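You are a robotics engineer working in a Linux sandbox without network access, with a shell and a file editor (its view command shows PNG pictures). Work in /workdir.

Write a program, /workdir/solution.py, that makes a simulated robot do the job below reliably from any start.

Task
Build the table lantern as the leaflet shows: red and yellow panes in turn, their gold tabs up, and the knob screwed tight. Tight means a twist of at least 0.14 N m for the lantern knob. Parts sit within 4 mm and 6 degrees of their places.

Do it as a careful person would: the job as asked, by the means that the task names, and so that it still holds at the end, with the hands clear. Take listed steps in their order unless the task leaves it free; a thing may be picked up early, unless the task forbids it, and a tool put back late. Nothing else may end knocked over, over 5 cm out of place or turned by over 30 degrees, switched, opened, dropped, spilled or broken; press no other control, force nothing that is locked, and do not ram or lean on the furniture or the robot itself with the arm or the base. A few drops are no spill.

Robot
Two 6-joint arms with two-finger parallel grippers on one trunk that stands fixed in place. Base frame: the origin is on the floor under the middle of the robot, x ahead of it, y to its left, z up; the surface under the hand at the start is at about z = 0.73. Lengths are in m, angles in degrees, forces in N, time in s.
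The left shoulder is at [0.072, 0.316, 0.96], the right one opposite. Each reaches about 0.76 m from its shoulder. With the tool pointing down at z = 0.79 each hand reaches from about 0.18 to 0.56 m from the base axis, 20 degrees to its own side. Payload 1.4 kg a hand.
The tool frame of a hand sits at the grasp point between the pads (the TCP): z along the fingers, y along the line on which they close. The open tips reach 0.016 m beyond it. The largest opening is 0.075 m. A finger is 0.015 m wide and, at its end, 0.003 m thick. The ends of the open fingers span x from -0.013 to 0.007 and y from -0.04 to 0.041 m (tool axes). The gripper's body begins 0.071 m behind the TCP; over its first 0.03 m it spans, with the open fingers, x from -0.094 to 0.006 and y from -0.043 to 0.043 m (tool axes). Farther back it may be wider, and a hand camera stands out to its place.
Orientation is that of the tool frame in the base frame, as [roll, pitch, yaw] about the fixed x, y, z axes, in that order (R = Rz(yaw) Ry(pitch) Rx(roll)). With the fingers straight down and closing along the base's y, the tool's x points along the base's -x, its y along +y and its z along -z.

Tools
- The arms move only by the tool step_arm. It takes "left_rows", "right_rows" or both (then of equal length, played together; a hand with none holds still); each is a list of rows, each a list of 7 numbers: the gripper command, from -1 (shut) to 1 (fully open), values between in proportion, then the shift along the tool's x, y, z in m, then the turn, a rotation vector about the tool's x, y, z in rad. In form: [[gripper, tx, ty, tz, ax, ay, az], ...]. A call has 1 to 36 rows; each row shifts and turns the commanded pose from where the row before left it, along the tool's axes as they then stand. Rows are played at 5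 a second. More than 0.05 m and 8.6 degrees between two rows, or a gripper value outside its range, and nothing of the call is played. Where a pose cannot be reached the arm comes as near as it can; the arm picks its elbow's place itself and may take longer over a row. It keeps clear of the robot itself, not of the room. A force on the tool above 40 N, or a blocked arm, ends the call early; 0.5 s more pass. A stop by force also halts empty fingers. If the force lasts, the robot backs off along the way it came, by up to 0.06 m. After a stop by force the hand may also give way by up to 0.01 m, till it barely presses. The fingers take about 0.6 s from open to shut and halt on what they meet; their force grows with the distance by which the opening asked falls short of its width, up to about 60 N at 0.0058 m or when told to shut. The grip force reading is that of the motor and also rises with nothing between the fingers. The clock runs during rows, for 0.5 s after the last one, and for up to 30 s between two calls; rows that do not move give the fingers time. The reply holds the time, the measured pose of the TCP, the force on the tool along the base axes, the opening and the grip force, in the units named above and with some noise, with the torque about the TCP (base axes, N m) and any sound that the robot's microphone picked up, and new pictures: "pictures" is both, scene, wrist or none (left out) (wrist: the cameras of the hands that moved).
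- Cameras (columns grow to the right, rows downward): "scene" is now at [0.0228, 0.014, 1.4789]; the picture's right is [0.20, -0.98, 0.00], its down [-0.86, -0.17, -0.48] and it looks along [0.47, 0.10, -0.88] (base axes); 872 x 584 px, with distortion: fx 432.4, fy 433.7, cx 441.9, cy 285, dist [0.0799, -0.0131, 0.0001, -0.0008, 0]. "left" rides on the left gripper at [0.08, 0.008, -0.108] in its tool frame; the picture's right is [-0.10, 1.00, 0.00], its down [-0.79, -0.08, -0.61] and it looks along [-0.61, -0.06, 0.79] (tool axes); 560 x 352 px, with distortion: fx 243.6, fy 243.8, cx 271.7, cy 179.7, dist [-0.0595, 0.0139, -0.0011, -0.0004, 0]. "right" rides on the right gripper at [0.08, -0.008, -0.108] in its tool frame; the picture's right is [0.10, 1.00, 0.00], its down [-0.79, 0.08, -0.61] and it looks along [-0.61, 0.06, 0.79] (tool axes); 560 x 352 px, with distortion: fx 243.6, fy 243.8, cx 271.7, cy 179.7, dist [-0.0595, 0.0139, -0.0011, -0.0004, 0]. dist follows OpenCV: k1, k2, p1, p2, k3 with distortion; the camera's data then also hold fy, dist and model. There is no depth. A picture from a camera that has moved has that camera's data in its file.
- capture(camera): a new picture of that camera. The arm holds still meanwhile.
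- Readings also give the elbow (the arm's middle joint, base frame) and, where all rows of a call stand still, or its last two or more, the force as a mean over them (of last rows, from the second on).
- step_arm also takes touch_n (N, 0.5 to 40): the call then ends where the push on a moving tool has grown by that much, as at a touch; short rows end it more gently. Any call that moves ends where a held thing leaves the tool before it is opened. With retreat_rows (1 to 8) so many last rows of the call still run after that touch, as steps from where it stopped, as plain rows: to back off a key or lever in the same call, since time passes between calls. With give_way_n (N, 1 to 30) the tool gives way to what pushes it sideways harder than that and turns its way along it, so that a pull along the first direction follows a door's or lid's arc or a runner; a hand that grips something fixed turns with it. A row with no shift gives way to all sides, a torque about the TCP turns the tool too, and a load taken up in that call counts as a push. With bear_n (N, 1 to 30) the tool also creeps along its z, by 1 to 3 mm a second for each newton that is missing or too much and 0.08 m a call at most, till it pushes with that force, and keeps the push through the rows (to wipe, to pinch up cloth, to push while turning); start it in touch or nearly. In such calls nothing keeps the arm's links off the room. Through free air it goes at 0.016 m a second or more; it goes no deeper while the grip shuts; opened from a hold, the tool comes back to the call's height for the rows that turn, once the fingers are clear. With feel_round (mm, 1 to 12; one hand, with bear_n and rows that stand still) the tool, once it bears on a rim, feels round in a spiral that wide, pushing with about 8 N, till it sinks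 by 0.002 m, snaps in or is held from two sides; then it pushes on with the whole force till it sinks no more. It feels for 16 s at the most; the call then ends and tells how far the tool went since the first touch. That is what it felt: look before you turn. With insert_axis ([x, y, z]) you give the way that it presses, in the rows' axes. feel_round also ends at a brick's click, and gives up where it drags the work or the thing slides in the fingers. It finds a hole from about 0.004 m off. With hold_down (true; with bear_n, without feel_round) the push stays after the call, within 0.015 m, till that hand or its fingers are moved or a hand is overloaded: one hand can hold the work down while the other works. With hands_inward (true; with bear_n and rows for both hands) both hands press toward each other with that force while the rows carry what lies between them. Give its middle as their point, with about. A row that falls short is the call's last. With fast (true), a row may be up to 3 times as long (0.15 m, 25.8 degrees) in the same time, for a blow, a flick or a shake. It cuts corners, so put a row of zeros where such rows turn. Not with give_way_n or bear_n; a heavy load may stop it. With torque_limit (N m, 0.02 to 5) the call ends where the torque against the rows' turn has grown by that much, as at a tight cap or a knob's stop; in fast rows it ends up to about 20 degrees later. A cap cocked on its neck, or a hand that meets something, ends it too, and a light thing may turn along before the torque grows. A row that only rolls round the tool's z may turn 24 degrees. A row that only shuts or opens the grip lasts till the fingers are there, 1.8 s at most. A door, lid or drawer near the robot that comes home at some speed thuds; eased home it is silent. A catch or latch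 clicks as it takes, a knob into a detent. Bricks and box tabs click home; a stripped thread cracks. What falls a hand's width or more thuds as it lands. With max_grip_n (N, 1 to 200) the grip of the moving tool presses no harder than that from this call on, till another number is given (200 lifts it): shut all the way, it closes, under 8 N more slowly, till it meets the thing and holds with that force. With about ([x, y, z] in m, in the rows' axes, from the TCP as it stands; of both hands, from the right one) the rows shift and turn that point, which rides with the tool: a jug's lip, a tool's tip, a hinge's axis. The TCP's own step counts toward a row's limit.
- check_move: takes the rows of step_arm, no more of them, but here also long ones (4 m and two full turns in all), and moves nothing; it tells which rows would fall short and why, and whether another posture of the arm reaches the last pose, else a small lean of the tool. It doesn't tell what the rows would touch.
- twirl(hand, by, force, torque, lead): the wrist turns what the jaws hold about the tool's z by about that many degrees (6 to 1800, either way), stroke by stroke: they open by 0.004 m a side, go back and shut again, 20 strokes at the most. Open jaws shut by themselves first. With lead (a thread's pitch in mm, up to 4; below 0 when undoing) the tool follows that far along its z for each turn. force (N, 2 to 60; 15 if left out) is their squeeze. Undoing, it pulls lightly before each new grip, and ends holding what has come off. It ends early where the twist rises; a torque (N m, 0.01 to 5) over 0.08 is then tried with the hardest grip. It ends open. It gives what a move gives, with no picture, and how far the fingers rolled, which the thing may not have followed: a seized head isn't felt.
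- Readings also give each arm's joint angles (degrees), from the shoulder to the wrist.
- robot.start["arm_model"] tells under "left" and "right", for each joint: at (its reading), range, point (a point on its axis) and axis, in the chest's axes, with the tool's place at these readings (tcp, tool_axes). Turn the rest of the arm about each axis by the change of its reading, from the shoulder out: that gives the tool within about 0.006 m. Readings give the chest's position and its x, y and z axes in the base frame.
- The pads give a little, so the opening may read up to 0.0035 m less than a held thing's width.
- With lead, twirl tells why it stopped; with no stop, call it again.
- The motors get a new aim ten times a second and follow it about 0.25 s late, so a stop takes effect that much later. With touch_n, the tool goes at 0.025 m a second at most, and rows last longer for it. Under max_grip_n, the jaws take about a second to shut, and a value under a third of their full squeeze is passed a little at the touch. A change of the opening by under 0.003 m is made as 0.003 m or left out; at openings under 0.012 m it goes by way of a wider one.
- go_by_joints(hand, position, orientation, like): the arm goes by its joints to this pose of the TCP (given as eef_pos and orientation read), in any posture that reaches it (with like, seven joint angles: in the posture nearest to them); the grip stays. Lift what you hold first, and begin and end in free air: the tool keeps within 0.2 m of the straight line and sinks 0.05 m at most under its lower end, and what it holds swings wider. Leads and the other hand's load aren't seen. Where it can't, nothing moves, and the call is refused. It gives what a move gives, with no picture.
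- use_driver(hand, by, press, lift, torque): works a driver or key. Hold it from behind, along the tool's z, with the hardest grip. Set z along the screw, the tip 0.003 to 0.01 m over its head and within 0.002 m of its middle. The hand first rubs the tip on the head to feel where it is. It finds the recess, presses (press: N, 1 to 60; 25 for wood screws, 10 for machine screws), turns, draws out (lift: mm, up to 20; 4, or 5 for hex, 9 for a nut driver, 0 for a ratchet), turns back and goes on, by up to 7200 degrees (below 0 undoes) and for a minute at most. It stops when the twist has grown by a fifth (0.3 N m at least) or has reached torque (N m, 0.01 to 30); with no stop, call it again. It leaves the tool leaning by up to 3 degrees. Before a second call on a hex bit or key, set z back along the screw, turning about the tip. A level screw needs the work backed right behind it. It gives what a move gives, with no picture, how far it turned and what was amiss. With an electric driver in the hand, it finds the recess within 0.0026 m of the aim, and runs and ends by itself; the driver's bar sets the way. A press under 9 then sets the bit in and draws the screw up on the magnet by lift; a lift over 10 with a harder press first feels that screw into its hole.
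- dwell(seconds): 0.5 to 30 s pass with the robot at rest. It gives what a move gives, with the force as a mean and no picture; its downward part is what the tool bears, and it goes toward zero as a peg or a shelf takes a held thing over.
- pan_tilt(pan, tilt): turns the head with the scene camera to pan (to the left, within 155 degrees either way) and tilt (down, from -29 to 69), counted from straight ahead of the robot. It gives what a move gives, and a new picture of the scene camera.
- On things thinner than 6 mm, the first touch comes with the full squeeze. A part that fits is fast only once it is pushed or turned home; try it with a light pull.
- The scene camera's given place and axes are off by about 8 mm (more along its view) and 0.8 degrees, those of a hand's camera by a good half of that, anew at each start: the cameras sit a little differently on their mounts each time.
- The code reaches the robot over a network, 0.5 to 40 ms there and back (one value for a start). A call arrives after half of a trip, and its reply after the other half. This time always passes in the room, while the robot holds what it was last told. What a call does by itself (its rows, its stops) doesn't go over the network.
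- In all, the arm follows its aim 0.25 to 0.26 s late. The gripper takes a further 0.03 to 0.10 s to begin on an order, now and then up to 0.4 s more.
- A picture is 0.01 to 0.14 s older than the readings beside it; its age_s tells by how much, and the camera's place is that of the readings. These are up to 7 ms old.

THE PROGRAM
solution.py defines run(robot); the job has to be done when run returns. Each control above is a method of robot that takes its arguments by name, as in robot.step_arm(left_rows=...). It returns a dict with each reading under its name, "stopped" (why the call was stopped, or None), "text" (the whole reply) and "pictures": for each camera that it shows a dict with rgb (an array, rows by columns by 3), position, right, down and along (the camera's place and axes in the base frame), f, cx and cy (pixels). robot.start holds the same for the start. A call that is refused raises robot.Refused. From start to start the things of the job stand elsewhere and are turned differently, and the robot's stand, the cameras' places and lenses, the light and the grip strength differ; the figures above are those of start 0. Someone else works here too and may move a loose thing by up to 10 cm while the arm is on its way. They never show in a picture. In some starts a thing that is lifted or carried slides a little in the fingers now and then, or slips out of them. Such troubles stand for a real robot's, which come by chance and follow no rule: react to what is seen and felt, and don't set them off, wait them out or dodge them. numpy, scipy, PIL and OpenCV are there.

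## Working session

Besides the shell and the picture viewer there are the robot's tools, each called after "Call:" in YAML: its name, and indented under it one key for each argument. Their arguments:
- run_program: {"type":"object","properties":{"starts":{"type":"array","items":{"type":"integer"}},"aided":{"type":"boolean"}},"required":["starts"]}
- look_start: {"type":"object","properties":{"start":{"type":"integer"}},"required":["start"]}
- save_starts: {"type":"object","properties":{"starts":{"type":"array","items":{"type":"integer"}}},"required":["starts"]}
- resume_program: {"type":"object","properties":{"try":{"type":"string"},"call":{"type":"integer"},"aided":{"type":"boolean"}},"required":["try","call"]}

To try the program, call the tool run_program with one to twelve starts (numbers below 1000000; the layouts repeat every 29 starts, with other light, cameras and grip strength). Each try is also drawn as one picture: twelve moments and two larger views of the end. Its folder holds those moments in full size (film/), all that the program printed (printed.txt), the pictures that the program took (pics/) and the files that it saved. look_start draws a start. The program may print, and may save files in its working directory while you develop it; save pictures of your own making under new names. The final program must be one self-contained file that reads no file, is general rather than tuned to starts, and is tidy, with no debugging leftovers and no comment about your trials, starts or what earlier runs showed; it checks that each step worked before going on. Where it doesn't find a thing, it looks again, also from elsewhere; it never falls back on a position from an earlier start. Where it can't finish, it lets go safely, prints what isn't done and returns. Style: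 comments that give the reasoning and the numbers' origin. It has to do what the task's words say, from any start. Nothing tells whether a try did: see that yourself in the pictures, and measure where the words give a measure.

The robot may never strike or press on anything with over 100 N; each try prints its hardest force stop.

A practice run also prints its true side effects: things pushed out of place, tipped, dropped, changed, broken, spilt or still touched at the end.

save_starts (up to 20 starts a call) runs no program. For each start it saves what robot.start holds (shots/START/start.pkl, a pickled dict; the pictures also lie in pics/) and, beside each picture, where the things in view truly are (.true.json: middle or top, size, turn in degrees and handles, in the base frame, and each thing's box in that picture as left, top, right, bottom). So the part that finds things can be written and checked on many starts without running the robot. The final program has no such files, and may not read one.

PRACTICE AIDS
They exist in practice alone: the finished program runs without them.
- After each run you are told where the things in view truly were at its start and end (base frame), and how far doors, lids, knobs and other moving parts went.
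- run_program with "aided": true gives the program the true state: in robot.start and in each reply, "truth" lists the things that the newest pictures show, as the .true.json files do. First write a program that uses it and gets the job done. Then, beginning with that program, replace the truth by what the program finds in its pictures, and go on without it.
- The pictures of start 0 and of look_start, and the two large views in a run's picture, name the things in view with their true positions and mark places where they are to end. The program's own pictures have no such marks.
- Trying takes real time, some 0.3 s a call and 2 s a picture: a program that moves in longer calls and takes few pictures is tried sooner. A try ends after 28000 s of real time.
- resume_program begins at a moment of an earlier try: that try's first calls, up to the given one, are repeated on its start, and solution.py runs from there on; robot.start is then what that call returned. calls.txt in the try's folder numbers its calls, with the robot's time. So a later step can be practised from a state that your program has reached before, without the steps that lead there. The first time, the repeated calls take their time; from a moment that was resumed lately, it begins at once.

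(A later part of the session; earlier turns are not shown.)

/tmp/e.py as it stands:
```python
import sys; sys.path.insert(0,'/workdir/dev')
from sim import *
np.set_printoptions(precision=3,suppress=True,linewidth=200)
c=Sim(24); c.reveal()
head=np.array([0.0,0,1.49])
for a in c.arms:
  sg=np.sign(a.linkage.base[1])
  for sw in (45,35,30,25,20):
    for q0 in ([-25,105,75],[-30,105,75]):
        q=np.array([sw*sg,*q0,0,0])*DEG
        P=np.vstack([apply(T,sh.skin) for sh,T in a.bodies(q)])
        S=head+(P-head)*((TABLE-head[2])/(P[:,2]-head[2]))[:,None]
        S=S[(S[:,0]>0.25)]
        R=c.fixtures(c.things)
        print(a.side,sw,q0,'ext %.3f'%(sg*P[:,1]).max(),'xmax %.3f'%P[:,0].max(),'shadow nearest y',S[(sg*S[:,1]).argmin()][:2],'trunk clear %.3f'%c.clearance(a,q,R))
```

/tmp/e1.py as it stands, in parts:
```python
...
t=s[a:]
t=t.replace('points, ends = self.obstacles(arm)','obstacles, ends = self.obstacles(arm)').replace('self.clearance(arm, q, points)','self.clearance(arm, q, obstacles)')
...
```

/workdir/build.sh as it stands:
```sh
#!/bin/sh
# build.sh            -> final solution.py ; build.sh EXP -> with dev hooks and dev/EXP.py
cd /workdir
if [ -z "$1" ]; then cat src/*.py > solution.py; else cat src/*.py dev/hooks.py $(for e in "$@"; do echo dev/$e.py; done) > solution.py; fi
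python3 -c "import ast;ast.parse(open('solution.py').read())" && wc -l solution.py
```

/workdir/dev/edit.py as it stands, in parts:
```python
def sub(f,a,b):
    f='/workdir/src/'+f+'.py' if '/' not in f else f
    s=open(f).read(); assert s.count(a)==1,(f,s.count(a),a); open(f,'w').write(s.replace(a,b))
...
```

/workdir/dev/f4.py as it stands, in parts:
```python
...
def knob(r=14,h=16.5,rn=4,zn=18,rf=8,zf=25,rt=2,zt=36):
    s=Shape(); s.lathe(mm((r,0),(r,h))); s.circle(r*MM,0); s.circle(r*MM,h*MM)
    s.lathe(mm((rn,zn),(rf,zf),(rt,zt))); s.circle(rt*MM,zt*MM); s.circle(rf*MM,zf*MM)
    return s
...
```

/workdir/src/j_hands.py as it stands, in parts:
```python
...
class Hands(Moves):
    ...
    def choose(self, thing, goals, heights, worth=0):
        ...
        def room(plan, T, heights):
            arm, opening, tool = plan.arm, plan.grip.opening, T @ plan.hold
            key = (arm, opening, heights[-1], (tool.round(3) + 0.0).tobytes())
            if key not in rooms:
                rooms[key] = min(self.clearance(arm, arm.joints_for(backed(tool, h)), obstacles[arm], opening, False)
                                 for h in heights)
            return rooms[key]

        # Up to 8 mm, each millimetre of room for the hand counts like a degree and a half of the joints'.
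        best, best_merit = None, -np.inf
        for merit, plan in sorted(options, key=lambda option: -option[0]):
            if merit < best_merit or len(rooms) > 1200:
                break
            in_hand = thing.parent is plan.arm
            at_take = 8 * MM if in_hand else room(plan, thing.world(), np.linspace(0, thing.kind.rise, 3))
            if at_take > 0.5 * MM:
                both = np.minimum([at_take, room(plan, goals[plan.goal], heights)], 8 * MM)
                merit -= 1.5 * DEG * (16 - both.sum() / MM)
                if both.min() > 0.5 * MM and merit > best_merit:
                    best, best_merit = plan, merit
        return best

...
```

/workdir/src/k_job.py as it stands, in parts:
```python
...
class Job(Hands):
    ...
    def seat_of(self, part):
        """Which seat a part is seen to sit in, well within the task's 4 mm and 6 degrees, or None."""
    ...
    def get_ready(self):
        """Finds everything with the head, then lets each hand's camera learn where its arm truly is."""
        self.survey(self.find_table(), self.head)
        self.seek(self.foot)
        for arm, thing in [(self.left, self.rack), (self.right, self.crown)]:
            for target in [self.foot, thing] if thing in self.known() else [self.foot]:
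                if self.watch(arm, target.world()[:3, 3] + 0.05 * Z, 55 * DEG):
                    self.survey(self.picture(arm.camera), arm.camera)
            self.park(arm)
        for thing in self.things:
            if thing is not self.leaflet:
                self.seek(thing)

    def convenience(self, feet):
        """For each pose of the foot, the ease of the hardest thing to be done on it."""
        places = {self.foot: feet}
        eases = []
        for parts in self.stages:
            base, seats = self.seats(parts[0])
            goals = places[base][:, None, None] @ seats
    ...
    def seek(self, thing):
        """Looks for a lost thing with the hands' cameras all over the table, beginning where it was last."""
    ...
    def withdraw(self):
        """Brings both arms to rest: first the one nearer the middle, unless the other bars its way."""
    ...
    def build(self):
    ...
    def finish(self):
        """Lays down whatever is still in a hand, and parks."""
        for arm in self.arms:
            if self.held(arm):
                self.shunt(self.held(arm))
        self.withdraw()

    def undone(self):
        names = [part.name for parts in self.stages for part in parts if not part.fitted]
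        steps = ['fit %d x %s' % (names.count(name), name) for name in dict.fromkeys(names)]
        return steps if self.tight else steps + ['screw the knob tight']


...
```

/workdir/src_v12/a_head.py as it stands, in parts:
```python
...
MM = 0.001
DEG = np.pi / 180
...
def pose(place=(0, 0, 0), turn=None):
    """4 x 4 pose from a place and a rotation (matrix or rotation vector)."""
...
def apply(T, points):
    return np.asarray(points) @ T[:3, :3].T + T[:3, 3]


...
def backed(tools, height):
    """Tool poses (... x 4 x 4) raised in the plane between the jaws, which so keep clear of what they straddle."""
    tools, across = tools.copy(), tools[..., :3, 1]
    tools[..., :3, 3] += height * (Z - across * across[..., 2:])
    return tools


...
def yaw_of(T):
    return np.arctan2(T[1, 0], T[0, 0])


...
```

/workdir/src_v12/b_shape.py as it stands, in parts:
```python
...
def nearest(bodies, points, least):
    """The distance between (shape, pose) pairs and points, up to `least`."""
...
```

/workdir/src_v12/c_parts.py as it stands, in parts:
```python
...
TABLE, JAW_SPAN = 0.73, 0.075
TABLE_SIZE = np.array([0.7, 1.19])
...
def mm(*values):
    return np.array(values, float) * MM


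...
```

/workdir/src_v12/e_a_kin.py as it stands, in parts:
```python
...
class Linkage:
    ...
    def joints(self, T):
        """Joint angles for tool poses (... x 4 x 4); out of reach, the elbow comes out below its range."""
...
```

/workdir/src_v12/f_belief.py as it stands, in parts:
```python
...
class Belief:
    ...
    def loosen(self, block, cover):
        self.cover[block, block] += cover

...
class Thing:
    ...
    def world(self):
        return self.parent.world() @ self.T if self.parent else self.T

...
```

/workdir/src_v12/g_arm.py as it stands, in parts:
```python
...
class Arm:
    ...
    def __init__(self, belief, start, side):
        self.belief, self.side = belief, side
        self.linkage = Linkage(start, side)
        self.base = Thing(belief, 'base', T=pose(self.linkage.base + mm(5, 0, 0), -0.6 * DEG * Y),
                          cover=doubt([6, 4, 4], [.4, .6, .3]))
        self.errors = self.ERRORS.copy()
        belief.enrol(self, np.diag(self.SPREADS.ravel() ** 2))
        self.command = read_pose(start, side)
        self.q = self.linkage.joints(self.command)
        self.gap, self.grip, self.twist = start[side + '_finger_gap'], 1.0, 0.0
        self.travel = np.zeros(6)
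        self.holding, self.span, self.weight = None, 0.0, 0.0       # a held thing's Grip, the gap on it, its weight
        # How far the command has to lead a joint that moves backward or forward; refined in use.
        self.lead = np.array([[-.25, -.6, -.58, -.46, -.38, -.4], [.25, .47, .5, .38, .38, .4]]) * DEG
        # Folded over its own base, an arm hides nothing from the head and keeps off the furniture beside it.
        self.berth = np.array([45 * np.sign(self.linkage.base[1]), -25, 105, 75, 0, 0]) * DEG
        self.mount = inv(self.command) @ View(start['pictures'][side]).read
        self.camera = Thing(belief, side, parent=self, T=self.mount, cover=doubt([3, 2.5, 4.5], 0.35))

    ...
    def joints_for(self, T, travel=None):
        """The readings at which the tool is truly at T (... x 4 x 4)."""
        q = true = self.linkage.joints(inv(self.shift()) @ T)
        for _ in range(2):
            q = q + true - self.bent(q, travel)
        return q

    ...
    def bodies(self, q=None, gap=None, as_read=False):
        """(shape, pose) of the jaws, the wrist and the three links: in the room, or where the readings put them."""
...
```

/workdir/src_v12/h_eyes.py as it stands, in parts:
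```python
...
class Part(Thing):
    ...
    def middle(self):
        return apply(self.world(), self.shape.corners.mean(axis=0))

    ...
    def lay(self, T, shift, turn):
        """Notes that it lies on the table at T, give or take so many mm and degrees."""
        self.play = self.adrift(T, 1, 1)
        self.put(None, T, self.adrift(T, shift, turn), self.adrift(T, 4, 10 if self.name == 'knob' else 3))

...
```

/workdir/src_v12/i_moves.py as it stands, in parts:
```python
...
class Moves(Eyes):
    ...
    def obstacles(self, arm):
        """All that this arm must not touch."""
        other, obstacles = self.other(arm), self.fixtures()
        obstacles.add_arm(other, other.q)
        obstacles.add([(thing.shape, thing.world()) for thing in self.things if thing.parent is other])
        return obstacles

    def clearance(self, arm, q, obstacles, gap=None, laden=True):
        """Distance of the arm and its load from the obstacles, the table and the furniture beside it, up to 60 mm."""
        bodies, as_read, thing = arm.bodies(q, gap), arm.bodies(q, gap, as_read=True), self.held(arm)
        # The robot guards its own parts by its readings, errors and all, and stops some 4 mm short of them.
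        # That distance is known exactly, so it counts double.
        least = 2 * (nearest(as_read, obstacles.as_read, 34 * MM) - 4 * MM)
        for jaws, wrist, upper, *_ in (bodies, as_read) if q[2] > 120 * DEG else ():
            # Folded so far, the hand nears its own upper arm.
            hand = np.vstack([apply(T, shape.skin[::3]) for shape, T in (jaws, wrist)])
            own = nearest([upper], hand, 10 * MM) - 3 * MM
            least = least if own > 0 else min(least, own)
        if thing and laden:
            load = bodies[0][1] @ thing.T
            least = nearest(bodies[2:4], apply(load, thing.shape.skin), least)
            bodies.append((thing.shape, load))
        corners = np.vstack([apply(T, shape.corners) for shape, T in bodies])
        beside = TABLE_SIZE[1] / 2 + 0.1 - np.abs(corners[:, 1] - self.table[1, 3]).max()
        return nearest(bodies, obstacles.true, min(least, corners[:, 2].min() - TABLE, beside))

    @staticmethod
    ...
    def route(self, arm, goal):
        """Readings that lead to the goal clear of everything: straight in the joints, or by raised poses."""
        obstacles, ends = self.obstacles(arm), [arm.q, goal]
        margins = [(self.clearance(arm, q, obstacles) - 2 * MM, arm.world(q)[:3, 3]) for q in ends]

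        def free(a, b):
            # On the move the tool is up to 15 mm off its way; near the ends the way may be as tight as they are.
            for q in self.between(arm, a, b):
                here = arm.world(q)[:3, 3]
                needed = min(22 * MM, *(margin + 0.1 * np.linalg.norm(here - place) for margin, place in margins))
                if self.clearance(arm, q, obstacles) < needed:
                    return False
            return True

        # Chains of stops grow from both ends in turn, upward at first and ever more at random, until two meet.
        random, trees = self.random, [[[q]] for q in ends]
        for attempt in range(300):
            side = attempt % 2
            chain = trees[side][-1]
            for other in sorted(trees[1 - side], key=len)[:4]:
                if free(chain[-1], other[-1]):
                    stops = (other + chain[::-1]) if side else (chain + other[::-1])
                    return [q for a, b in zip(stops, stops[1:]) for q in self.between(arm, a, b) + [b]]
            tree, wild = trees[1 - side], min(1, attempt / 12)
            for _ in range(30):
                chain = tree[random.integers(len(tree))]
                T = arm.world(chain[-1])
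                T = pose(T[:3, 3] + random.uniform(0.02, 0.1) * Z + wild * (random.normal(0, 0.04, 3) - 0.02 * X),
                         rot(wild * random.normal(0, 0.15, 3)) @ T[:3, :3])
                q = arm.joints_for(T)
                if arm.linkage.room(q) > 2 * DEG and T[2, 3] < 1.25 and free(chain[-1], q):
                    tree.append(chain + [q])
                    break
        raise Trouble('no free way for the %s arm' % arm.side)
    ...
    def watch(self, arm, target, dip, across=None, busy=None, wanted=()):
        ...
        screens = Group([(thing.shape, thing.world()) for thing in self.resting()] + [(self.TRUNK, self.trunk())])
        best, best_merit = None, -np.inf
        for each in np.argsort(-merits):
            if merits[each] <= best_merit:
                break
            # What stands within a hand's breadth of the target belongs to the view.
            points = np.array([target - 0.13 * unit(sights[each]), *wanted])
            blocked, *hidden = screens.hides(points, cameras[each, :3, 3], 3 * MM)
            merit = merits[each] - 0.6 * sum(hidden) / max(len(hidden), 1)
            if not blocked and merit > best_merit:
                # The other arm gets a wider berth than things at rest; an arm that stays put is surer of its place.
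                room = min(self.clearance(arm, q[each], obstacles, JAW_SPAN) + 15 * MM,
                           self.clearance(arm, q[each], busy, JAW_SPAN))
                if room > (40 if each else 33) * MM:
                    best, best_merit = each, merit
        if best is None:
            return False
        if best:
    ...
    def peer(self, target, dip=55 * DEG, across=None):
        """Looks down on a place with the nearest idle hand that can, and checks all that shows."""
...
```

View /workdir/view/p173.png

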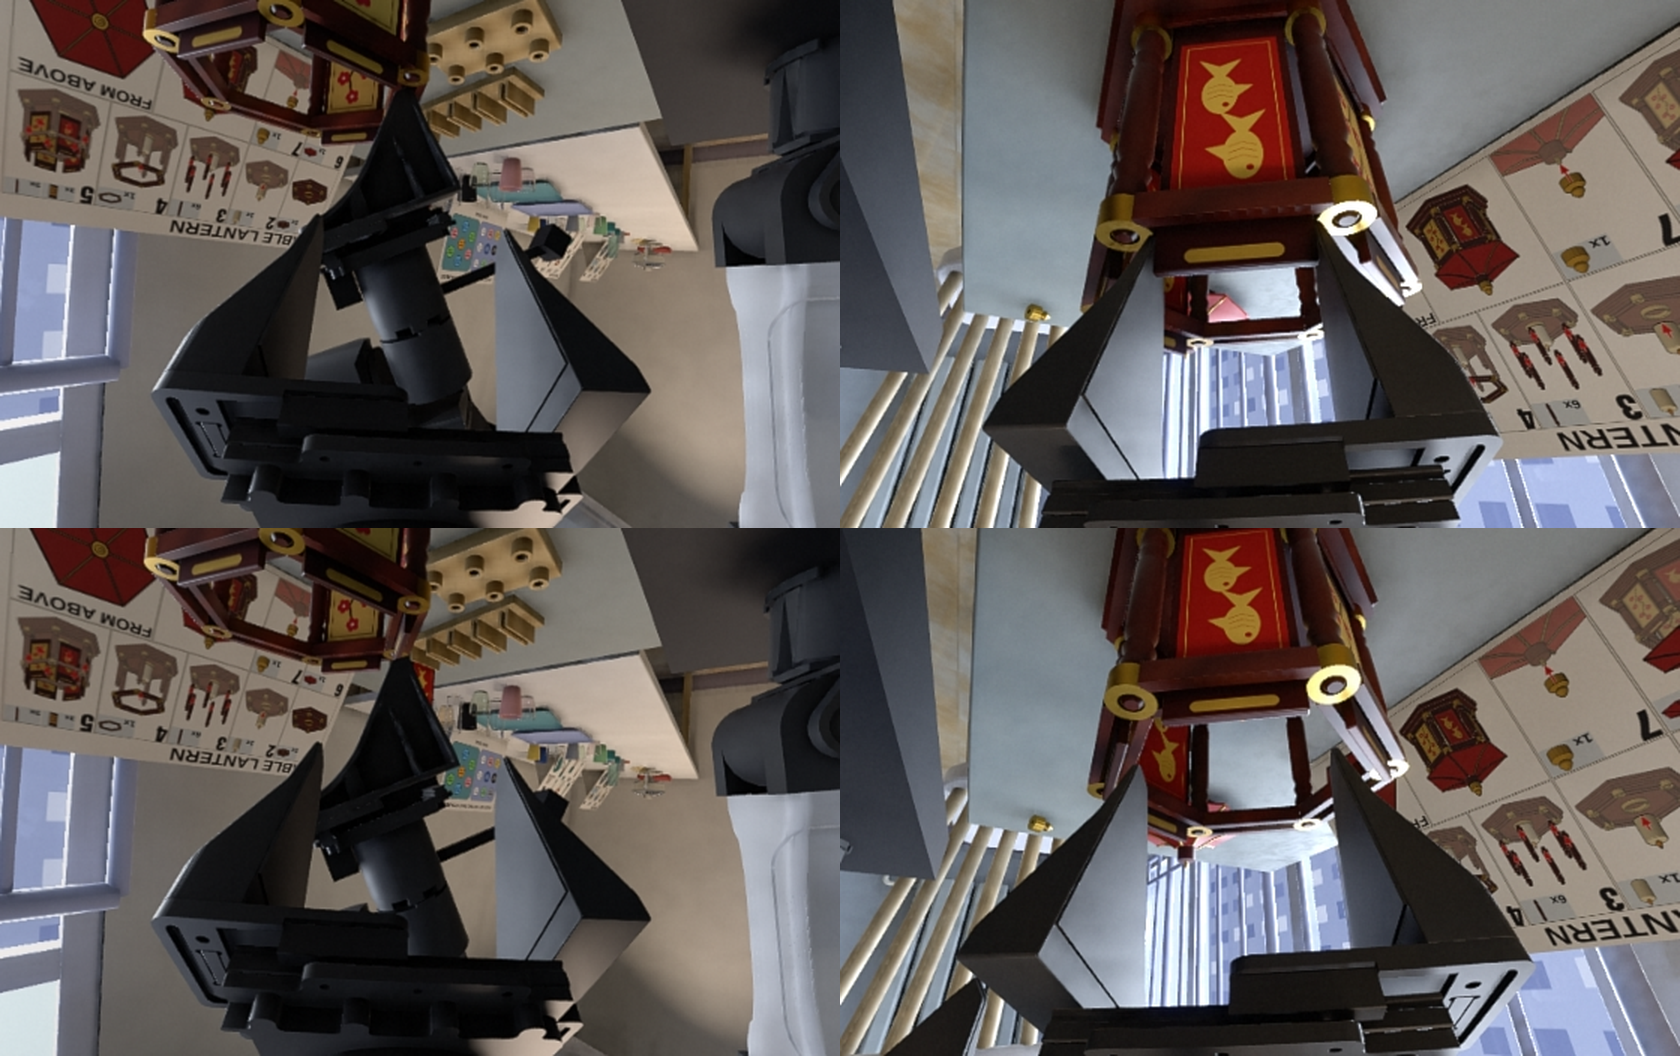

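```bash
cd /workdir; sed -n 85,330p src/h_eyes.py; grep -n "def seat" -A22 src/f_belief.py; cat dev/edit.py
```

```text
    ENOUGH = 50             # pixels of outline; less could be matched by chance

    def __init__(self, robot):
        self.robot = robot
        self.belief = Belief()
        self.arms = self.left, self.right = [Arm(self.belief, robot.start, side) for side in ('left', 'right')]
        self.head = Thing(self.belief, 'scene', T=View(robot.start['pictures']['scene']).read, cover=self.HEAD_DOUBT)
        self.table = pose([0.55, 0, TABLE])     # the middle of its top
        # The large things come first: once found, they explain the pixels in which small ones might be fancied.
        names = ['foot', 'roof', 'crown', 'rack', 'stand', 'leaflet'] + 6 * ['pane'] + 6 * ['post'] + ['candle', 'knob']
        self.things = [Part(self.belief, name) for name in names]
        self.foot, self.roof, self.crown, self.rack, self.stand, self.leaflet = self.things[:6]
        self.panes, self.posts = self.things[6:12], self.things[12:18]
        self.candle, self.knob = self.things[18:]
        for parts, holder, seats in [(self.panes, self.rack, BAYS), (self.posts, self.stand, COLLARS)]:
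            for part, seat in zip(parts, seats):
                part.seat(holder, seat)
                part.slip, part.haunts = FIXED, [(holder, each) for each in seats]

    def other(self, arm):
        return self.arms[arm is self.left]

    def trunk(self):
        """The trunk's pose: it is off its nominal place by as much as the arms' bases are."""
        return pose(np.mean([arm.base.T[:3, 3] - arm.linkage.base for arm in self.arms], axis=0))

    def held(self, arm):
        return next((thing for thing in self.things if thing.parent is arm), None)

    def known(self):
        """The things whose places are known."""
        return [thing for thing in self.things if not thing.astray()]

    def resting(self):
        """The known things that are in neither hand."""
        return [thing for thing in self.known() if thing.parent not in self.arms]

    def family(self, thing):
        """A thing and all that sits on it."""
        return [thing] + [each for child in self.things if child.parent is thing for each in self.family(child)]

    @staticmethod
    def skins(things):
        """Points all over these things, in the room."""
        return np.vstack([np.zeros((1, 3))] + [apply(thing.world(), thing.shape.skin) for thing in things])

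    def hiders(self, camera, skip):
        """All that may stand between a camera and the things in `skip`, in the camera's frame."""
        back = inv(camera.world())
        hiders = [(thing.shape, back @ thing.world(), 0) for thing in self.known() if thing not in skip]
        for arm in self.arms:
            own = camera.parent is arm
            hiders += [(shape, back @ T, 0.7 * MM if own else 4 * MM) for shape, T in arm.bodies()[:1 if own else None]]
        return hiders + [(self.TRUNK, back, 3 * MM)]

    def forecast(self, camera, thing):
        """A thing's pose in a camera's frame, and how that pose depends on the filter's errors."""
        T = thing.world()
        return inv(camera.world()) @ T, adjoint(inv(T)) @ (thing.jacobian() - camera.jacobian())

    @staticmethod
    def joined(things):
        """The things as one shape, in the frame of the first."""
        return Group([(thing.shape, inv(things[0].world()) @ thing.world()) for thing in things])

    def match(self, view, camera, things, share, noise=FIXED, guess=FIXED):
        """Fits things as one in a picture, and learns from it if that share of their outline shows.

        noise is added to the fit's own. guess is added to the doubt of a pose that was itself read off the picture.
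        """
        T, jacobian = self.forecast(camera, things[0])
        fit = Fit(view, self.joined(things), T, jacobian @ self.belief.cover @ jacobian.T, self.hiders(camera, things))
        if fit.length >= self.ENOUGH and fit.share >= share:
            step, own_noise = fit.reading()
            self.belief.loosen(things[0].block, guess)
            self.belief.learn(jacobian, step, own_noise + noise + things[0].edge_on(fit.pose()))
        return fit

    def locate(self, views, thing):
        """Matches a thing in (camera, picture) pairs. True: found; False: not there; None: the pictures do not tell."""
        def attempt():
            fits = [self.match(view, camera, [thing], thing.kind.share) for camera, view in views]
            fits = [fit for fit in fits if fit.length >= self.ENOUGH]
            matched = sum(fit.share * fit.length for fit in fits)
            return matched / sum(fit.length for fit in fits) if fits else np.nan, matched

        before = self.belief.save()
        share, matched = attempt()
        if share < (0.86 if thing.parent in self.arms else 0.8) and thing.slip.any():
            # It may have slipped. A looser fit always gains a little, so it must gain clearly, and not by hiding.
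            after = self.belief.save()
            self.belief.restore(before)
            self.belief.loosen(thing.block, thing.slip)
            looser, more = attempt()
            if looser > max(share + 0.07, thing.kind.share + 0.03) and more > 1.05 * matched:
                share = looser
            else:
                self.belief.restore(after)
        if share >= thing.kind.share:
            for camera, view in views if thing in self.panes else []:
                self.see_colour(view, camera, thing)
            return True
        return False if share < thing.kind.share - 0.12 else None

    def see_colour(self, view, camera, pane):
        """Notes green over red in a pane's ground colour, where neither its frame nor a neighbour blurs into it."""
        T = inv(camera.world()) @ pane.world()
        if 4.3 * MM * abs(unit(T[:3, 3]) @ T[:3, 1]) * view.focal[0] / np.linalg.norm(T[:3, 3]) > 0.6:
            hiders = [(shape, place, margin + 2 * MM) for shape, place, margin in self.hiders(camera, [pane])]
            points, _ = visible_edges(view, self.GROUND, T, hiders)
            red, green, _ = view.smooth[view.index(view.project(apply(T, points)))].T
            pane.tints = pane.tints + list(green / (red + 0.01))

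    def picture(self, camera):
        view = View(self.robot.capture(camera=camera.name)['pictures'][camera.name])
        arm = camera.parent
        if arm:
            arm.moved([arm.linkage.joints(view.read @ inv(arm.mount))])
            self.orient(view, camera)
        return view

    def orient(self, view, camera):
        """A hand camera that may be far off is first set right by all things at once, which cannot be mistaken."""
        things = self.resting()
        if things and (camera.jacobian() @ self.belief.cover @ camera.jacobian().T)[3:, 3:].trace() > (1.2 * DEG) ** 2:
            self.match(view, camera, things, 0.3, doubt(2.5, 0.5))

    def look(self, cameras, things):
        """Takes pictures and locates the things in them, in this order."""
        views = [(camera, self.picture(camera)) for camera in cameras]
        return {thing: self.locate(views, thing) if thing in self.known() else None for thing in things}

    def see_fingers(self, arm, view):
        """The fingers' outline in the hand's picture tells where the camera sits on its mount."""
        jacobian = np.zeros((6, Belief.SIZE))
        jacobian[:, arm.camera.block] = -adjoint(arm.camera.T)
        cover = jacobian @ self.belief.cover @ jacobian.T
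        fit = Fit(view, jaw_shape(round(arm.gap / MM)), inv(arm.camera.T), cover, [])
        if fit.share > 0.45:
            self.belief.learn(jacobian, *fit.reading())

    # ------------------------------------------------------------ finding things anew

    def find_table(self):
        """Turns the head to the table, places that by its edges, and returns the picture."""
        view = View(self.robot.pan_tilt(pan=0, tilt=58)['pictures']['scene'])
        self.head.put(None, view.read, self.HEAD_DOUBT)
        # The window's rails look like the far edge, so several distances are tried.
        cover, hiders = doubt([20, 80, 12], [0.7, 0.7, 2]), self.hiders(self.head, [])
        fits = [Fit(view, table_shape(), inv(view.read) @ pose([x, 0, TABLE]), cover, hiders)
                for x in np.arange(0.42, 0.7, 0.05)]
        best = max(fits, key=lambda fit: fit.share)
        if best.share < 0.4:
            raise Trouble('the table does not show')
        self.table = flat(view.read @ best.pose())
        return view

    def grid(self, step, margin):
        """Places on the table, at least `margin` from its edges."""
        x, y = (np.arange(margin - size / 2, size / 2 - margin, step) for size in TABLE_SIZE)
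        return apply(self.table, np.stack(np.broadcast_arrays(x[:, None], y, 0), axis=-1).reshape(-1, 3))

    def vacant(self, thing, parent, T):
        """Whether a seat is to be had: its place is known, and no like part sits in it."""
        others = [each for each in self.things
                  if each.parent is parent and each.kind is thing.kind and each is not thing]
        return not parent.astray() and all(np.linalg.norm((each.T - T)[:3, 3]) > 10 * MM for each in others)

    def find(self, view, camera, thing):
        """Seeks a thing, with all that sits on it, in its haunts and all over the table."""
        family, before, options = self.family(thing), self.belief.save(), []
        shape, radius = self.joined(family), np.linalg.norm(np.ptp(thing.shape.corners[:, :2], axis=0)) / 2
        search = Search(view, camera.world(), self.table, self.grid(7 * MM, 0), self.hiders(camera, family))
        others = self.skins([each for each in self.known() if each not in family])
        poses = [T for rest in thing.kind.rests for T in search.poses(shape, thing.headings(rest))]
        if not thing.lost:
            # It may be as it was or, if it lies on its side, end for end.
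            poses.append(thing.T)
            if tilt_of(thing.T) > 45 * DEG:
                poses.append(pose(thing.middle(), np.pi * Z) @ pose(-thing.middle()) @ thing.T)
        haunts = [(parent, T) for parent, T in thing.haunts if not parent or self.vacant(thing, parent, T)]
        for parent, T in haunts + [(None, T) for T in poses]:
            if parent:
                thing.seat(parent, T)
                self.belief.loosen(thing.block, thing.slip)
            else:
                thing.lay(T, 5, 10 if thing is self.knob else 4)
            fit = self.match(view, camera, family, thing.kind.share, guess=FIXED if parent else thing.adrift(T, 60, 30))
            filled = 1 if parent else search.fills(apply(fit.pose(), shape.skin))
            apart = parent or thing.shape.distance(apply(inv(thing.world()), others)).min() > -5 * MM
            if camera is self.head and any(np.linalg.norm(thing.middle() - place) < radius for place in thing.mirages):
                apart = False
            # The shorter an outline, the more of it may be matched by chance.
            shows = fit.length >= self.ENOUGH and fit.share >= thing.kind.share + 1.3 / np.sqrt(fit.length)
            if shows and filled > 0.65 and apart:
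                options.append((fit.share * filled ** 2 * fit.length ** 0.3, self.belief.save()))
            self.belief.restore(before)
        if options:
            self.belief.restore(max(options, key=lambda option: option[0])[1])
            thing.mirages = thing.mirages if camera is self.head else []
        return bool(options)

    def survey(self, view, camera):
        """Seeks the lost things in a picture and checks the loose ones; returns those gone from their places."""
        missing = []
        for thing in self.things:
            if thing.lost:
                self.find(view, camera, thing)
            elif not (thing.fitted or thing.parent in self.arms or thing.astray()):
                if self.locate([(camera, view)], thing) is False and not thing.parent:
                    missing.append(thing)
        return missing
def sub(f,a,b):
    f='/workdir/src/'+f+'.py' if '/' not in f else f
    s=open(f).read(); assert s.count(a)==1,(f,s.count(a),a); open(f,'w').write(s.replace(a,b))
def between(f,a,b,new):
    f='/workdir/src/'+f+'.py' if '/' not in f else f
    s=open(f).read(); i=s.index(a); j=s.index(b,i+1) if b else len(s); open(f,'w').write(s[:i]+new+s[j:])
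```

```bash
cd /workdir; sed -n 1,84p src/h_eyes.py; cat dev/events.py dev/full.py | head -60
```

```text
# ---------------------------------------------------------------- looking

class Trouble(Exception):
    """A step did not go as planned; the caller looks again and retries or gives up."""

    def __init__(self, message, suspect=None):
        super().__init__(message)
        self.suspect = suspect      # a thing that, seen from near, was not where it was thought to be


class Part(Thing):
    """A thing on the table. It counts as lost until a picture has shown it."""

    def __init__(self, belief, name):
        self.kind = KINDS[name]
        super().__init__(belief, name, self.kind.shape)
        self.lost, self.fitted = True, 0        # fitted: the number of its seat on the lantern, from 1
        self.play = FIXED       # how loosely it lies or sits
        self.haunts = []        # (parent, pose) of seats and places where it may turn up when it is lost
        self.mirages = []       # places where the head took it to be, and a hand did not find it
        self.tries = []         # (arm, hold) with which it was to be taken
        self.tints = []

    def astray(self):
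        """Whether it is lost, or sits on something that is."""
        return self.lost or isinstance(self.parent, Part) and self.parent.astray()

    def root(self):
        """What carries it on the table, or itself."""
        return self.parent.root() if isinstance(self.parent, Part) else self

    def middle(self):
        return apply(self.world(), self.shape.corners.mean(axis=0))

    def headings(self, rest):
        """A way to lie on the table, turned in steps of some 8 mm at its ends, nearest to how it lay."""
        upright = tilt_of(rest) < 1 * DEG
        period = self.kind.period * DEG if upright else 2 * np.pi
        radius = np.linalg.norm(apply(rest, self.shape.corners)[:, :2], axis=1).max()
        count = int(period * np.clip(radius, 0.025, 0.14) / (8 * MM)) + 1
        return [pose(turn=(upright * yaw_of(self.world()) + period * ((k + 0.5) / count - 0.5)) * Z) @ rest
                for k in range(count)]

    def adrift(self, T, shift, turn):
        """Covariance of its pose T when it may be shifted (mm) and turned (degrees) flat on the table."""
        spins_unseen = self.kind.period == 0 and tilt_of(T) < 45 * DEG
        return doubt([shift, shift, 0.15], [0.05, 0.05, 0 if spins_unseen else turn], inv(T) @ flat(T))

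    def edge_on(self, T):
        """What a fit (T: in the camera's frame) cannot tell of a pane seen within 10 degrees of edge-on.

        Its far edge is then mistaken for the near one, which hides how it is turned about that.
        """
        x, y, _ = inv(T)[:3, 3]
        return doubt(0, 15 * Z * (self.name == 'pane' and abs(y) < 0.18 * abs(x)), pose(np.sign(x) * ENDS[1]))

    def lay(self, T, shift, turn):
        """Notes that it lies on the table at T, give or take so many mm and degrees."""
        self.play = self.adrift(T, 1, 1)
        self.put(None, T, self.adrift(T, shift, turn), self.adrift(T, 4, 10 if self.name == 'knob' else 3))

    def lose(self):
        """Notes that its place is unknown; the last one is kept, to begin the search there."""
        if not self.lost and not isinstance(self.parent, Arm):
            self.haunts = self.haunts + [(self.parent, self.T)]
        self.put(None, self.world(), FIXED)
        self.lost = True

    def joint(self, parent):
        return RACKED if parent.name == 'rack' else self.kind.joint

    def seat(self, parent, T):
        """Notes that it sits in a seat of the parent. A part that hangs on a rim shows as a slip."""
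        self.play = doubt(*self.joint(parent).play)
        self.put(parent, T, self.play, doubt([2, 2, 5], [2.5, 2.5, 2 * (self.kind.period > 0)]))


class Eyes:
    """What stands where, as the three cameras tell it."""

    TRUNK, GROUND = trunk_shape(), ground_shape()
    HEAD_DOUBT = doubt([5, 5, 12], 0.7)

# ---- perception events, for offline replay (dev/rp.py)
EV=[]; EVD=[0]; JOB=[None]
def _ix(t): return JOB[0].things.index(t)
def recorded(cls,name,enc,nest=True):
    f=getattr(cls,name)
    def g(self,*a,**k):
        if isinstance(self,Job): JOB[0]=self
        if EVD[0]==0 and JOB[0] is not None: EV.append((name,REC[0].n,*enc(self,*a,**k)))
        EVD[0]+=nest
        try: return f(self,*a,**k)
        finally: EVD[0]-=nest
    setattr(cls,name,g)
def _vn(v): return getattr(v,'n',REC[0].n)
recorded(Job,'note',lambda s,arm,reply,path=():(arm.side,list(path)))
recorded(Job,'look',lambda s,cams,things:([c.name for c in cams],[_ix(t) for t in things]))
recorded(Job,'picture',lambda s,c:(c.name,))
recorded(Job,'survey',lambda s,v,c:(_vn(v),c.name))
recorded(Job,'find',lambda s,v,c,t:(_vn(v),c.name,_ix(t)))
recorded(Job,'locate',lambda s,views,t:([(c.name,_vn(v)) for c,v in views],_ix(t)))
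recorded(Job,'find_table',lambda s:())
recorded(Job,'see_fingers',lambda s,arm,v:(arm.side,))
recorded(Job,'count_in',lambda s,parts:([_ix(t) for t in parts],))
recorded(Job,'sink',lambda s,t,base,seat:(_ix(t),_ix(base),seat),False)
recorded(Part,'seat',lambda s,parent,T:(_ix(s),_ix(parent),T))
recorded(Part,'lay',lambda s,T,a,b:(_ix(s),T,a,b))
recorded(Part,'lose',lambda s:(_ix(s),))
recorded(Belief,'loosen',lambda s,block,cover:(block,cover))
def _gi(t,grip): return [g.width for g in list(t.kind.grips)+list(t.kind.side_grips) if True].index(grip.width) if tilt_of(t.world())<1 else len(t.kind.grips)
if hasattr(Job,'grasped'): recorded(Job,'grasped',lambda s,t,plan:(_ix(t),plan.arm.side,_gi(t,plan.grip),plan.hold))
else:
    def _take(job,t,plan,f=Job.take): job._plan=plan; f(job,t,plan)
    Job.take=_take
    recorded(Thing,'pass_to',lambda t,*a:(_ix(t),JOB[0]._plan.arm.side,_gi(t,JOB[0]._plan.grip),JOB[0]._plan.hold))
def dump(f=dump): f(); pickle.dump(EV,open('ev.pkl','wb')); EV.clear(); JOB[0]=None
run=harness(run)
```

```bash
cd /workdir; head -12 dev/lib.py; ./build.sh events full; cd dev; python3 - <<'EOF'
from edit import *
sub('g_arm',"""        # Folded over its own base, an arm hides nothing from the head and keeps off the furniture beside it.
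        self.berth = np.array([45 * np.sign(self.linkage.base[1]), -25, 105, 75, 0, 0]) * DEG""",
"""        # Folded over its own base, an arm hides nothing from the head and stays within the table's width.
        self.berth = np.array([28 * np.sign(self.linkage.base[1]), -25, 105, 75, 0, 0]) * DEG""")
sub('i_moves','''        """Distance of the arm and its load from the obstacles, the table and the furniture beside it, up to 60 mm."""''',
'''        """Distance of the arm and its load from the obstacles and the table, up to 60 mm."""''')
sub('i_moves','''        beside = TABLE_SIZE[1] / 2 + 0.1 - np.abs(corners[:, 1] - self.table[1, 3]).max()
        return nearest(bodies, obstacles.true, min(least, corners[:, 2].min() - TABLE, beside))
''','''        return nearest(bodies, obstacles.true, min(least, corners[:, 2].min() - TABLE))

    def overhang(self, arm, q):
        """How far the arm stands out over the table's side edges, right beside which there may be furniture."""
        corners = np.vstack([apply(T, shape.corners) for shape, T in arm.bodies(q)])
        return max(np.abs(corners[:, 1] - self.table[1, 3]).max() - TABLE_SIZE[1] / 2, 0)
''')
sub('i_moves','''for q in ends]

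        def free(a, b):''','''for q in ends]
        leeway = max(self.overhang(arm, q) for q in ends) + 3 * MM

        def free(a, b):''')
sub('i_moves','''                if self.clearance(arm, q, obstacles) < needed:''','''                if self.overhang(arm, q) > leeway or self.clearance(arm, q, obstacles) < needed:''')
sub('i_moves','''            tree, wild = trees[1 - side], min(1, attempt / 12)
''','''            tree, wild = trees[1 - side], min(1, attempt / 12)
            leeway += 0.3 * MM      # only for want of a better way does the arm swing farther out
''')
sub('i_moves','''            merit = merits[each] - 0.6 * sum(hidden) / max(len(hidden), 1)
''','''            merit = merits[each] - 0.6 * sum(hidden) / max(len(hidden), 1) - self.overhang(arm, q[each]) / (20 * MM)
''')
sub('j_hands','''        # Up to 8 mm, each millimetre of room for the hand counts like a degree and a half of the joints'.
''','''        def overhang(plan, T):
            return self.overhang(plan.arm, plan.arm.joints_for(backed(T @ plan.hold, thing.kind.rise)))

        # Up to 8 mm, each millimetre of room for the hand counts like a degree and a half of the joints';
        # each that the arm stands out over the table's edge counts like half a degree less.
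''')
sub('j_hands','''                merit -= 1.5 * DEG * (16 - both.sum() / MM)
''','''                merit -= 1.5 * DEG * (16 - both.sum() / MM)
                merit -= 0.5 * DEG * (overhang(plan, thing.world()) + overhang(plan, goals[plan.goal])) / MM
''')
EOF
python3 - <<'EOF'
import re
s=open('/workdir/dev/sim.py').read()
if 'OVER' not in s:
    s=s.replace("V=int(os.environ.get('V',0))","V=int(os.environ.get('V',0)); OVER=int(os.environ.get('OVER',1))")
    s=s.replace("                if GUARD:\n","""                if OVER and s.n>8:
                    a=s.job.arms[k=='right']; P=np.vstack([apply(T,sh.corners) for sh,T in a.bodies(a.linkage.joints(s.T[k]))])
                    o=np.abs(P[:,1]-s.job.table[1,3]).max()-TABLE_SIZE[1]/2
                    if o>0.004:
                        st=[f.name for f in traceback.extract_stack()]; key=k[0]+next((n for n in ('watch','park','take','let_go','fetch','screw') if n in st),'other')
                        s.over[key]=max(s.over.get(key,0),round(o/MM))
                if GUARD:
""")
    s=s.replace("s.low=np.ones(2)","s.low=np.ones(2); s.over={}")
    s=s.replace("print(s,(c.robot.low/MM).round(),","print(s,(c.robot.low/MM).round(),c.robot.over,")
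    open('/workdir/dev/sim.py','w').write(s)
EOF
export OMP_NUM_THREADS=1 OPENBLAS_NUM_THREADS=1
(python3 sim.py 24 6 27 0 2 14 20 > /tmp/simA.txt 2>&1 &) ; (python3 sim.py 4 13 8 15 16 21 28 > /tmp/simB.txt 2>&1 &)
```

```text
import sys,pickle,glob,json,os,time
sys.path.insert(0,'/workdir/dev')
SRC=sorted(glob.glob('/workdir/src/*.py'))
for f in SRC: exec(compile(open(f).read(),f,'exec'))
from mont import mont
np.set_printoptions(precision=4,suppress=True,linewidth=190)
def draw(view,items,box=None,s=2,gamma=0.7,flip=False,hiders=(),skin=()):
    img=(255*view.rgb**gamma).astype('uint8')[...,::-1]
    x0,y0,x1,y1=box if box is not None else (0,0,view.width,view.height); x0=max(int(x0),0);y0=max(int(y0),0);x1=int(x1);y1=int(y1)
    img=cv2.resize(img[y0:y1,x0:x1],None,fx=s,fy=s,interpolation=cv2.INTER_CUBIC)
    def dots(P,c):
        for u in (view.project(P)-[x0,y0]+0.5)*s-0.5: cv2.circle(img,(int(round(u[0]*8)),int(round(u[1]*8))),7 if s>2 else 3,c,-1,cv2.LINE_AA,3)
2592 solution.py
```

Call:
run_program:
  starts: [173]

```text
start 173: the program ran to its end; ended at 1408 s after 731 calls; force stops 0; side effects: none; picture: runs/047_start173/film.png
truly, at the start (base frame, m): lantern foot middle [0.349, 0.088, 0.75], turned 99.0 degrees; battery candle middle [0.504, -0.05, 0.777], turned -86.0 degrees; lantern post middle [0.287, 0.343, 0.82], turned 176.0 degrees; lantern post middle [0.342, 0.34, 0.82], turned 176.0 degrees; lantern post middle [0.397, 0.336, 0.82], turned 176.0 degrees; lantern post middle [0.283, 0.29, 0.82], turned 176.0 degrees; lantern post middle [0.338, 0.286, 0.82], turned 176.0 degrees; lantern post middle [0.393, 0.282, 0.82], turned 176.0 degrees; fish pane middle [0.36, 0.44, 0.82], turned -83.0 degrees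; blossom pane middle [0.406, 0.446, 0.82], turned -83.0 degrees; fish pane middle [0.506, 0.458, 0.82], turned -83.0 degrees; blossom pane middle [0.459, 0.452, 0.82], turned -83.0 degrees; fish pane middle [0.555, 0.464, 0.82], turned -83.0 degrees; blossom pane middle [0.605, 0.471, 0.82], turned -83.0 degrees; crown frame middle [0.31, -0.165, 0.736], turned -78.0 degrees; lantern roof middle [0.497, -0.294, 0.779], turned -95.0 degrees
truly, at the end (base frame, m): lantern foot middle [0.349, 0.088, 0.75], turned 99.0 degrees; battery candle middle [0.35, 0.088, 0.803], turned -62.0 degrees; lantern post middle [0.363, 0.004, 0.827], turned 53.0 degrees; lantern post middle [0.283, 0.034, 0.827], turned 85.0 degrees; lantern post middle [0.27, 0.118, 0.827], turned 85.0 degrees; lantern post middle [0.415, 0.141, 0.827], turned 114.0 degrees; lantern post middle [0.336, 0.172, 0.827], turned 157.0 degrees; fish pane middle [0.323, 0.019, 0.832], turned 158.0 degrees; blossom pane middle [0.276, 0.077, 0.832], turned 98.0 degrees; fish pane middle [0.304, 0.145, 0.832], turned -142.0 degrees; blossom pane middle [0.376, 0.156, 0.832], turned 158.0 degrees; fish pane middle [0.422, 0.098, 0.832], turned -82.0 degrees; crown frame middle [0.349, 0.088, 0.891], turned 39.0 degrees; lantern roof middle [0.349, 0.088, 0.938], turned -23.0 degrees; lantern knob middle [0.349, 0.088, 0.993], turned -127.0 degrees; post holder middle [0.339, 0.313, 0.746], turned -94.0 degrees
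The lantern is built and its knob is tight.
```

```bash
cd /workdir; cat /tmp/simA.txt /tmp/simB.txt | cut -c1-420; pgrep -af sim.py; diff -r src src_v12 | head -80
```

```text
24 [1000. 1000.] {} sim 742 cpu 114 calls 345 pics 262 foot[529 141] conv -10.0 best 12.8 of 387 [foot->[482 149]] caL30/31 poL25/16 poL25/21 poL25/22 poL25/30 poL25/31 poL25/35 crL20/26 paL35/17 paL30/15 paL30/13 paL30/20 paL45/15 paL45/16 roR55/17 knR85/27 screwL 16
6 [1000. 1000.] {'rpark': 4} sim 796 cpu 205 calls 355 pics 262 foot[354 145] conv 13.0 [knob->[ 276 -120]] caR25/18 poL5/15 poL5/20 poL25/33 poL25/39 poL25/39 poL25/39 crL20/35 paL30/20 paL30/19 paL25/17 paL25/18 paL35/16 paL30/17 roR40/18 knR90/30 screwL 17
27 [1000. 1000.] {} sim 728 cpu 89 calls 335 pics 254 foot[398 136] conv 12.5 caL25/35 poL25/26 poL25/29 poL25/30 poL25/36 poL25/37 poL25/39 crL20/32 paL25/15 paL30/15 paL25/17 paL25/14 paL30/14 paL35/18 roR40/15 knR70/12 screwL 17
0 [1000. 1000.] {} sim 747 cpu 107 calls 344 pics 254 foot[391  89] conv 12.9 caR30/24 poL25/24 poL25/27 poL25/29 poL25/34 poL25/36 poL25/39 crR20/18 paL35/16 paL30/19 paL25/15 paL25/17 paL35/17 paL35/15 roR40/20 knR50/25 screwL 17
2 [1000. 1000.] {} sim 747 cpu 94 calls 340 pics 254 foot[444  37] conv 4.2 caR40/29 poL30/17 poL25/19 poL25/19 poL25/29 poL25/29 poL25/33 crR20/18 paL35/15 paL35/16 paL50/17 paL30/16 paL50/17 paL50/27 roR35/17 knR45/11 screwL 13
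14 [1000. 1000.] {} sim 778 cpu 154 calls 352 pics 262 foot[366 -61] conv -3.6 best 12.9 of 579 [foot->[335 -45]] caR25/35 poL25/17 poL25/21 poL25/23 poL25/30 poL25/31 poL25/35 crR20/31 paL30/14 paL30/16 paL30/15 paL45/16 paL30/19 paL45/16 roR40/32 knR45/22 screwR 17
20 [1000. 1000.] {'rtake': 11, 'rfetch': 12} sim 754 cpu 103 calls 340 pics 254 foot[361 -39] conv 5.1 caR25/33 poL25/15 poL25/19 poL25/22 poL25/28 poL25/31 poL25/34 crR20/30 paL35/14 paL30/15 paL35/14 paL45/13 paL25/15 paL45/15 roR25/24 knR45/22 screwR 17
4 [1000. 1000.] {} sim 750 cpu 116 calls 344 pics 262 foot[423 -53] conv -10.0 best 14.0 of 473 [foot->[385 -11]] caR30/32 poL25/17 poL25/18 poL25/25 poL25/27 poL25/33 poL25/34 crR20/27 paL40/14 paL30/17 paL30/18 paL50/16 paL25/17 paL45/16 roR25/20 knR45/17 screwR 17
13 [1000. 1000.] {} sim 745 cpu 103 calls 347 pics 262 foot[465 -54] conv -10.0 best 6.7 of 579 [foot->[392  -6]] caR30/31 poL25/16 poL25/18 poL25/24 poL25/27 poL25/32 poL25/34 crR20/26 paL30/17 paL50/16 paL40/16 paL45/16 paL45/17 paL40/27 roR25/18 knR65/37 screwR 16
8 [1000. 1000.] {} sim 710 cpu 88 calls 335 pics 254 foot[470  95] conv 6.1 caL35/32 poL25/14 poL25/20 poL25/21 poL25/29 poL25/30 poL25/34 crR20/7 paL35/16 paL35/17 paL30/14 paL30/18 paL45/14 paL45/14 roR50/20 knR75/31 screwL 14
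15 [1000. 1000.] {} sim 746 cpu 97 calls 338 pics 254 foot[352 121] conv 3.8 caR35/26 poL25/29 poL25/30 poL25/34 poL25/36 poL25/39 poL25/39 crL20/34 paL30/19 paL25/18 paL25/14 paL30/22 paL40/22 paL50/9 roR35/16 knR75/36 screwL 17
16 [1000. 1000.] {} sim 734 cpu 99 calls 340 pics 254 foot[403  32] conv 7.6 caR25/25 poL25/19 poL25/20 poL25/26 poL25/28 poL25/34 poL25/35 crR20/23 paL30/19 paL35/13 paL25/18 paL25/14 paL40/14 paL45/14 roR35/21 knR60/33 screwL 17
21 [1000. 1000.] {} sim 745 cpu 96 calls 340 pics 254 foot[445  81] conv 8.5 caR25/16 poL25/17 poL25/19 poL25/25 poL25/28 poL25/33 poL25/35 crL20/26 paL45/14 paL30/18 paL30/17 paL35/14 paL25/17 paL40/13 roR40/17 knR70/31 screwL 16
28 [1000. 1000.] {'rtake': 10} sim 748 cpu 107 calls 338 pics 254 foot[349  88] conv 13.0 caR25/24 poL25/28 poL25/29 poL25/32 poL25/36 poL25/39 poL25/39 crR20/22 paL30/20 paL25/18 paL30/18 paL25/17 paL35/19 paL40/23 roR30/17 knR70/36 screwL 17
diff -r src/g_arm.py src_v12/g_arm.py
42,43c42,43
<         # Folded over its own base, an arm hides nothing from the head and stays within the table's width.
<         self.berth = np.array([28 * np.sign(self.linkage.base[1]), -25, 105, 75, 0, 0]) * DEG
---
>         # Folded over its own base, an arm hides nothing from the head and keeps off the furniture beside it.
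>         self.berth = np.array([45 * np.sign(self.linkage.base[1]), -25, 105, 75, 0, 0]) * DEG
diff -r src/i_moves.py src_v12/i_moves.py
172c172
<         """Distance of the arm and its load from the obstacles and the table, up to 60 mm."""
---
>         """Distance of the arm and its load from the obstacles, the table and the furniture beside it, up to 60 mm."""
187,192c187,188
<         return nearest(bodies, obstacles.true, min(least, corners[:, 2].min() - TABLE))
< 
<     def overhang(self, arm, q):
<         """How far the arm stands out over the table's side edges, right beside which there may be furniture."""
<         corners = np.vstack([apply(T, shape.corners) for shape, T in arm.bodies(q)])
<         return max(np.abs(corners[:, 1] - self.table[1, 3]).max() - TABLE_SIZE[1] / 2, 0)
---
>         beside = TABLE_SIZE[1] / 2 + 0.1 - np.abs(corners[:, 1] - self.table[1, 3]).max()
>         return nearest(bodies, obstacles.true, min(least, corners[:, 2].min() - TABLE, beside))
207d202
<         leeway = max(self.overhang(arm, q) for q in ends) + 3 * MM
214c209
<                 if self.overhang(arm, q) > leeway or self.clearance(arm, q, obstacles) < needed:
---
>                 if self.clearance(arm, q, obstacles) < needed:
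228d222
<             leeway += 0.3 * MM      # only for want of a better way does the arm swing farther out
297c291
<             merit = merits[each] - 0.6 * sum(hidden) / max(len(hidden), 1) - self.overhang(arm, q[each]) / (20 * MM)
---
>             merit = merits[each] - 0.6 * sum(hidden) / max(len(hidden), 1)
diff -r src/j_hands.py src_v12/j_hands.py
85,89c85
<         def overhang(plan, T):
<             return self.overhang(plan.arm, plan.arm.joints_for(backed(T @ plan.hold, thing.kind.rise)))
< 
<         # Up to 8 mm, each millimetre of room for the hand counts like a degree and a half of the joints';
<         # each that the arm stands out over the table's edge counts like half a degree less.
---
>         # Up to 8 mm, each millimetre of room for the hand counts like a degree and a half of the joints'.
99d94
<                 merit -= 0.5 * DEG * (overhang(plan, thing.world()) + overhang(plan, goals[plan.goal])) / MM
```

```bash
cd /workdir/dev; export OMP_NUM_THREADS=1 OPENBLAS_NUM_THREADS=1; python3 - <<'EOF'
from edit import *
sub('k_job','''            self.seek(thing)
        if self.count_in(parts):
''','''            self.seek(thing)
        for part in parts:
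            if part.parent is base and not part.fitted and self.seat_of(part) is None:
                # It may only seem to sit awry, so a hand has a second look before it is taken out again.
                self.belief.loosen(part.block, part.play)
                self.peer(part.middle(), 35 * DEG, yaw_of(part.world()))
        if self.count_in(parts):
''')
sub('j_hands',"""        # each that the arm stands out over the table's edge counts like half a degree less.""",
"""        # each by which the arm stands out over the table's edge costs half a degree.""")
EOF
cat > /tmp/t1.py <<'EOF'
import sys; sys.path.insert(0,'/workdir/dev')
from sim import *
class A(Sim):   # the knob is moved to the table's edge after the roof is on
    def count_in(c,parts):
        r=super().count_in(parts)
        if r and c.roof in parts:
            T=c.knob.world().copy(); T[:2,3]=0.461,-0.445; c.knob.lay(T,1,1); c.withdraw(); c.peer(c.knob.middle()); c.withdraw()
        return r
class B(Sim):   # the third pane is misjudged until a hand looks again
    off=None; done=False
    def insert(c,t,base,seat):
        super().insert(t,base,seat)
        if t in c.panes and sum(p.fitted>0 for p in c.panes)==2 and not c.done: c.off=(t,t.T.copy()); t.T=t.T@pose(mm(4,0,0)); c.done=True
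    def survey(c,v,cam):
        if c.off and cam is not c.head: c.off[0].T=c.off[1]; c.off=None; c.notes.append('(second look %s)'%cam.name)
        return []
c={'A':A,'B':B}[sys.argv[1]](int(sys.argv[2])); c.t0=time.process_time()
c.build(); c.finish(); print(c.undone(),c.robot.over,' '.join(c.notes))
EOF
(python3 /tmp/t1.py A 24 > /tmp/a.txt 2>&1 &); python3 /tmp/t1.py B 28; sleep 25; cat /tmp/a.txt
```

```text
Trouble: the pane does not sit right
[] {'rtake': 10} foot[349  88] conv 13.0 caR25/24 poL25/28 poL25/29 poL25/32 poL25/36 poL25/39 poL25/39 crR20/22 paL30/20 paL25/18 paL30/18 (second look left) paL25/17 paL35/19 paL40/23 roR30/17 knR70/36 screwL 17
[] {'rtake': 71, 'rfetch': 54} foot[529 141] conv -10.0 best 12.8 of 387 [foot->[482 149]] caL30/31 poL25/16 poL25/21 poL25/22 poL25/30 poL25/31 poL25/35 crL20/26 paL35/17 paL30/15 paL30/13 paL30/20 paL45/15 paL45/16 roR55/17 knR90/28 screwL 16
```

```bash
cd /workdir; ./build.sh; cp solution.py final_v13.py; cp -r src src_v13; awk 'length>120' solution.py | wc -l; python3 -m pyflakes solution.py 2>&1 | head; grep -n "open(\|pickle\|truth\|import " solution.py; python3 -c "print([s%29 for s in (198,181,182,183,184,185,186,187,188,189,194,201)])"
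```

```text
2455 solution.py
0
python3.13: No module named pyflakes
10:import itertools
11:from collections import namedtuple
12:from functools import lru_cache
14:import cv2
15:import numpy as np
16:from scipy.spatial import ConvexHull, cKDTree
17:from scipy.spatial.transform import Rotation
[24, 7, 8, 9, 10, 11, 12, 13, 14, 15, 20, 27]
```

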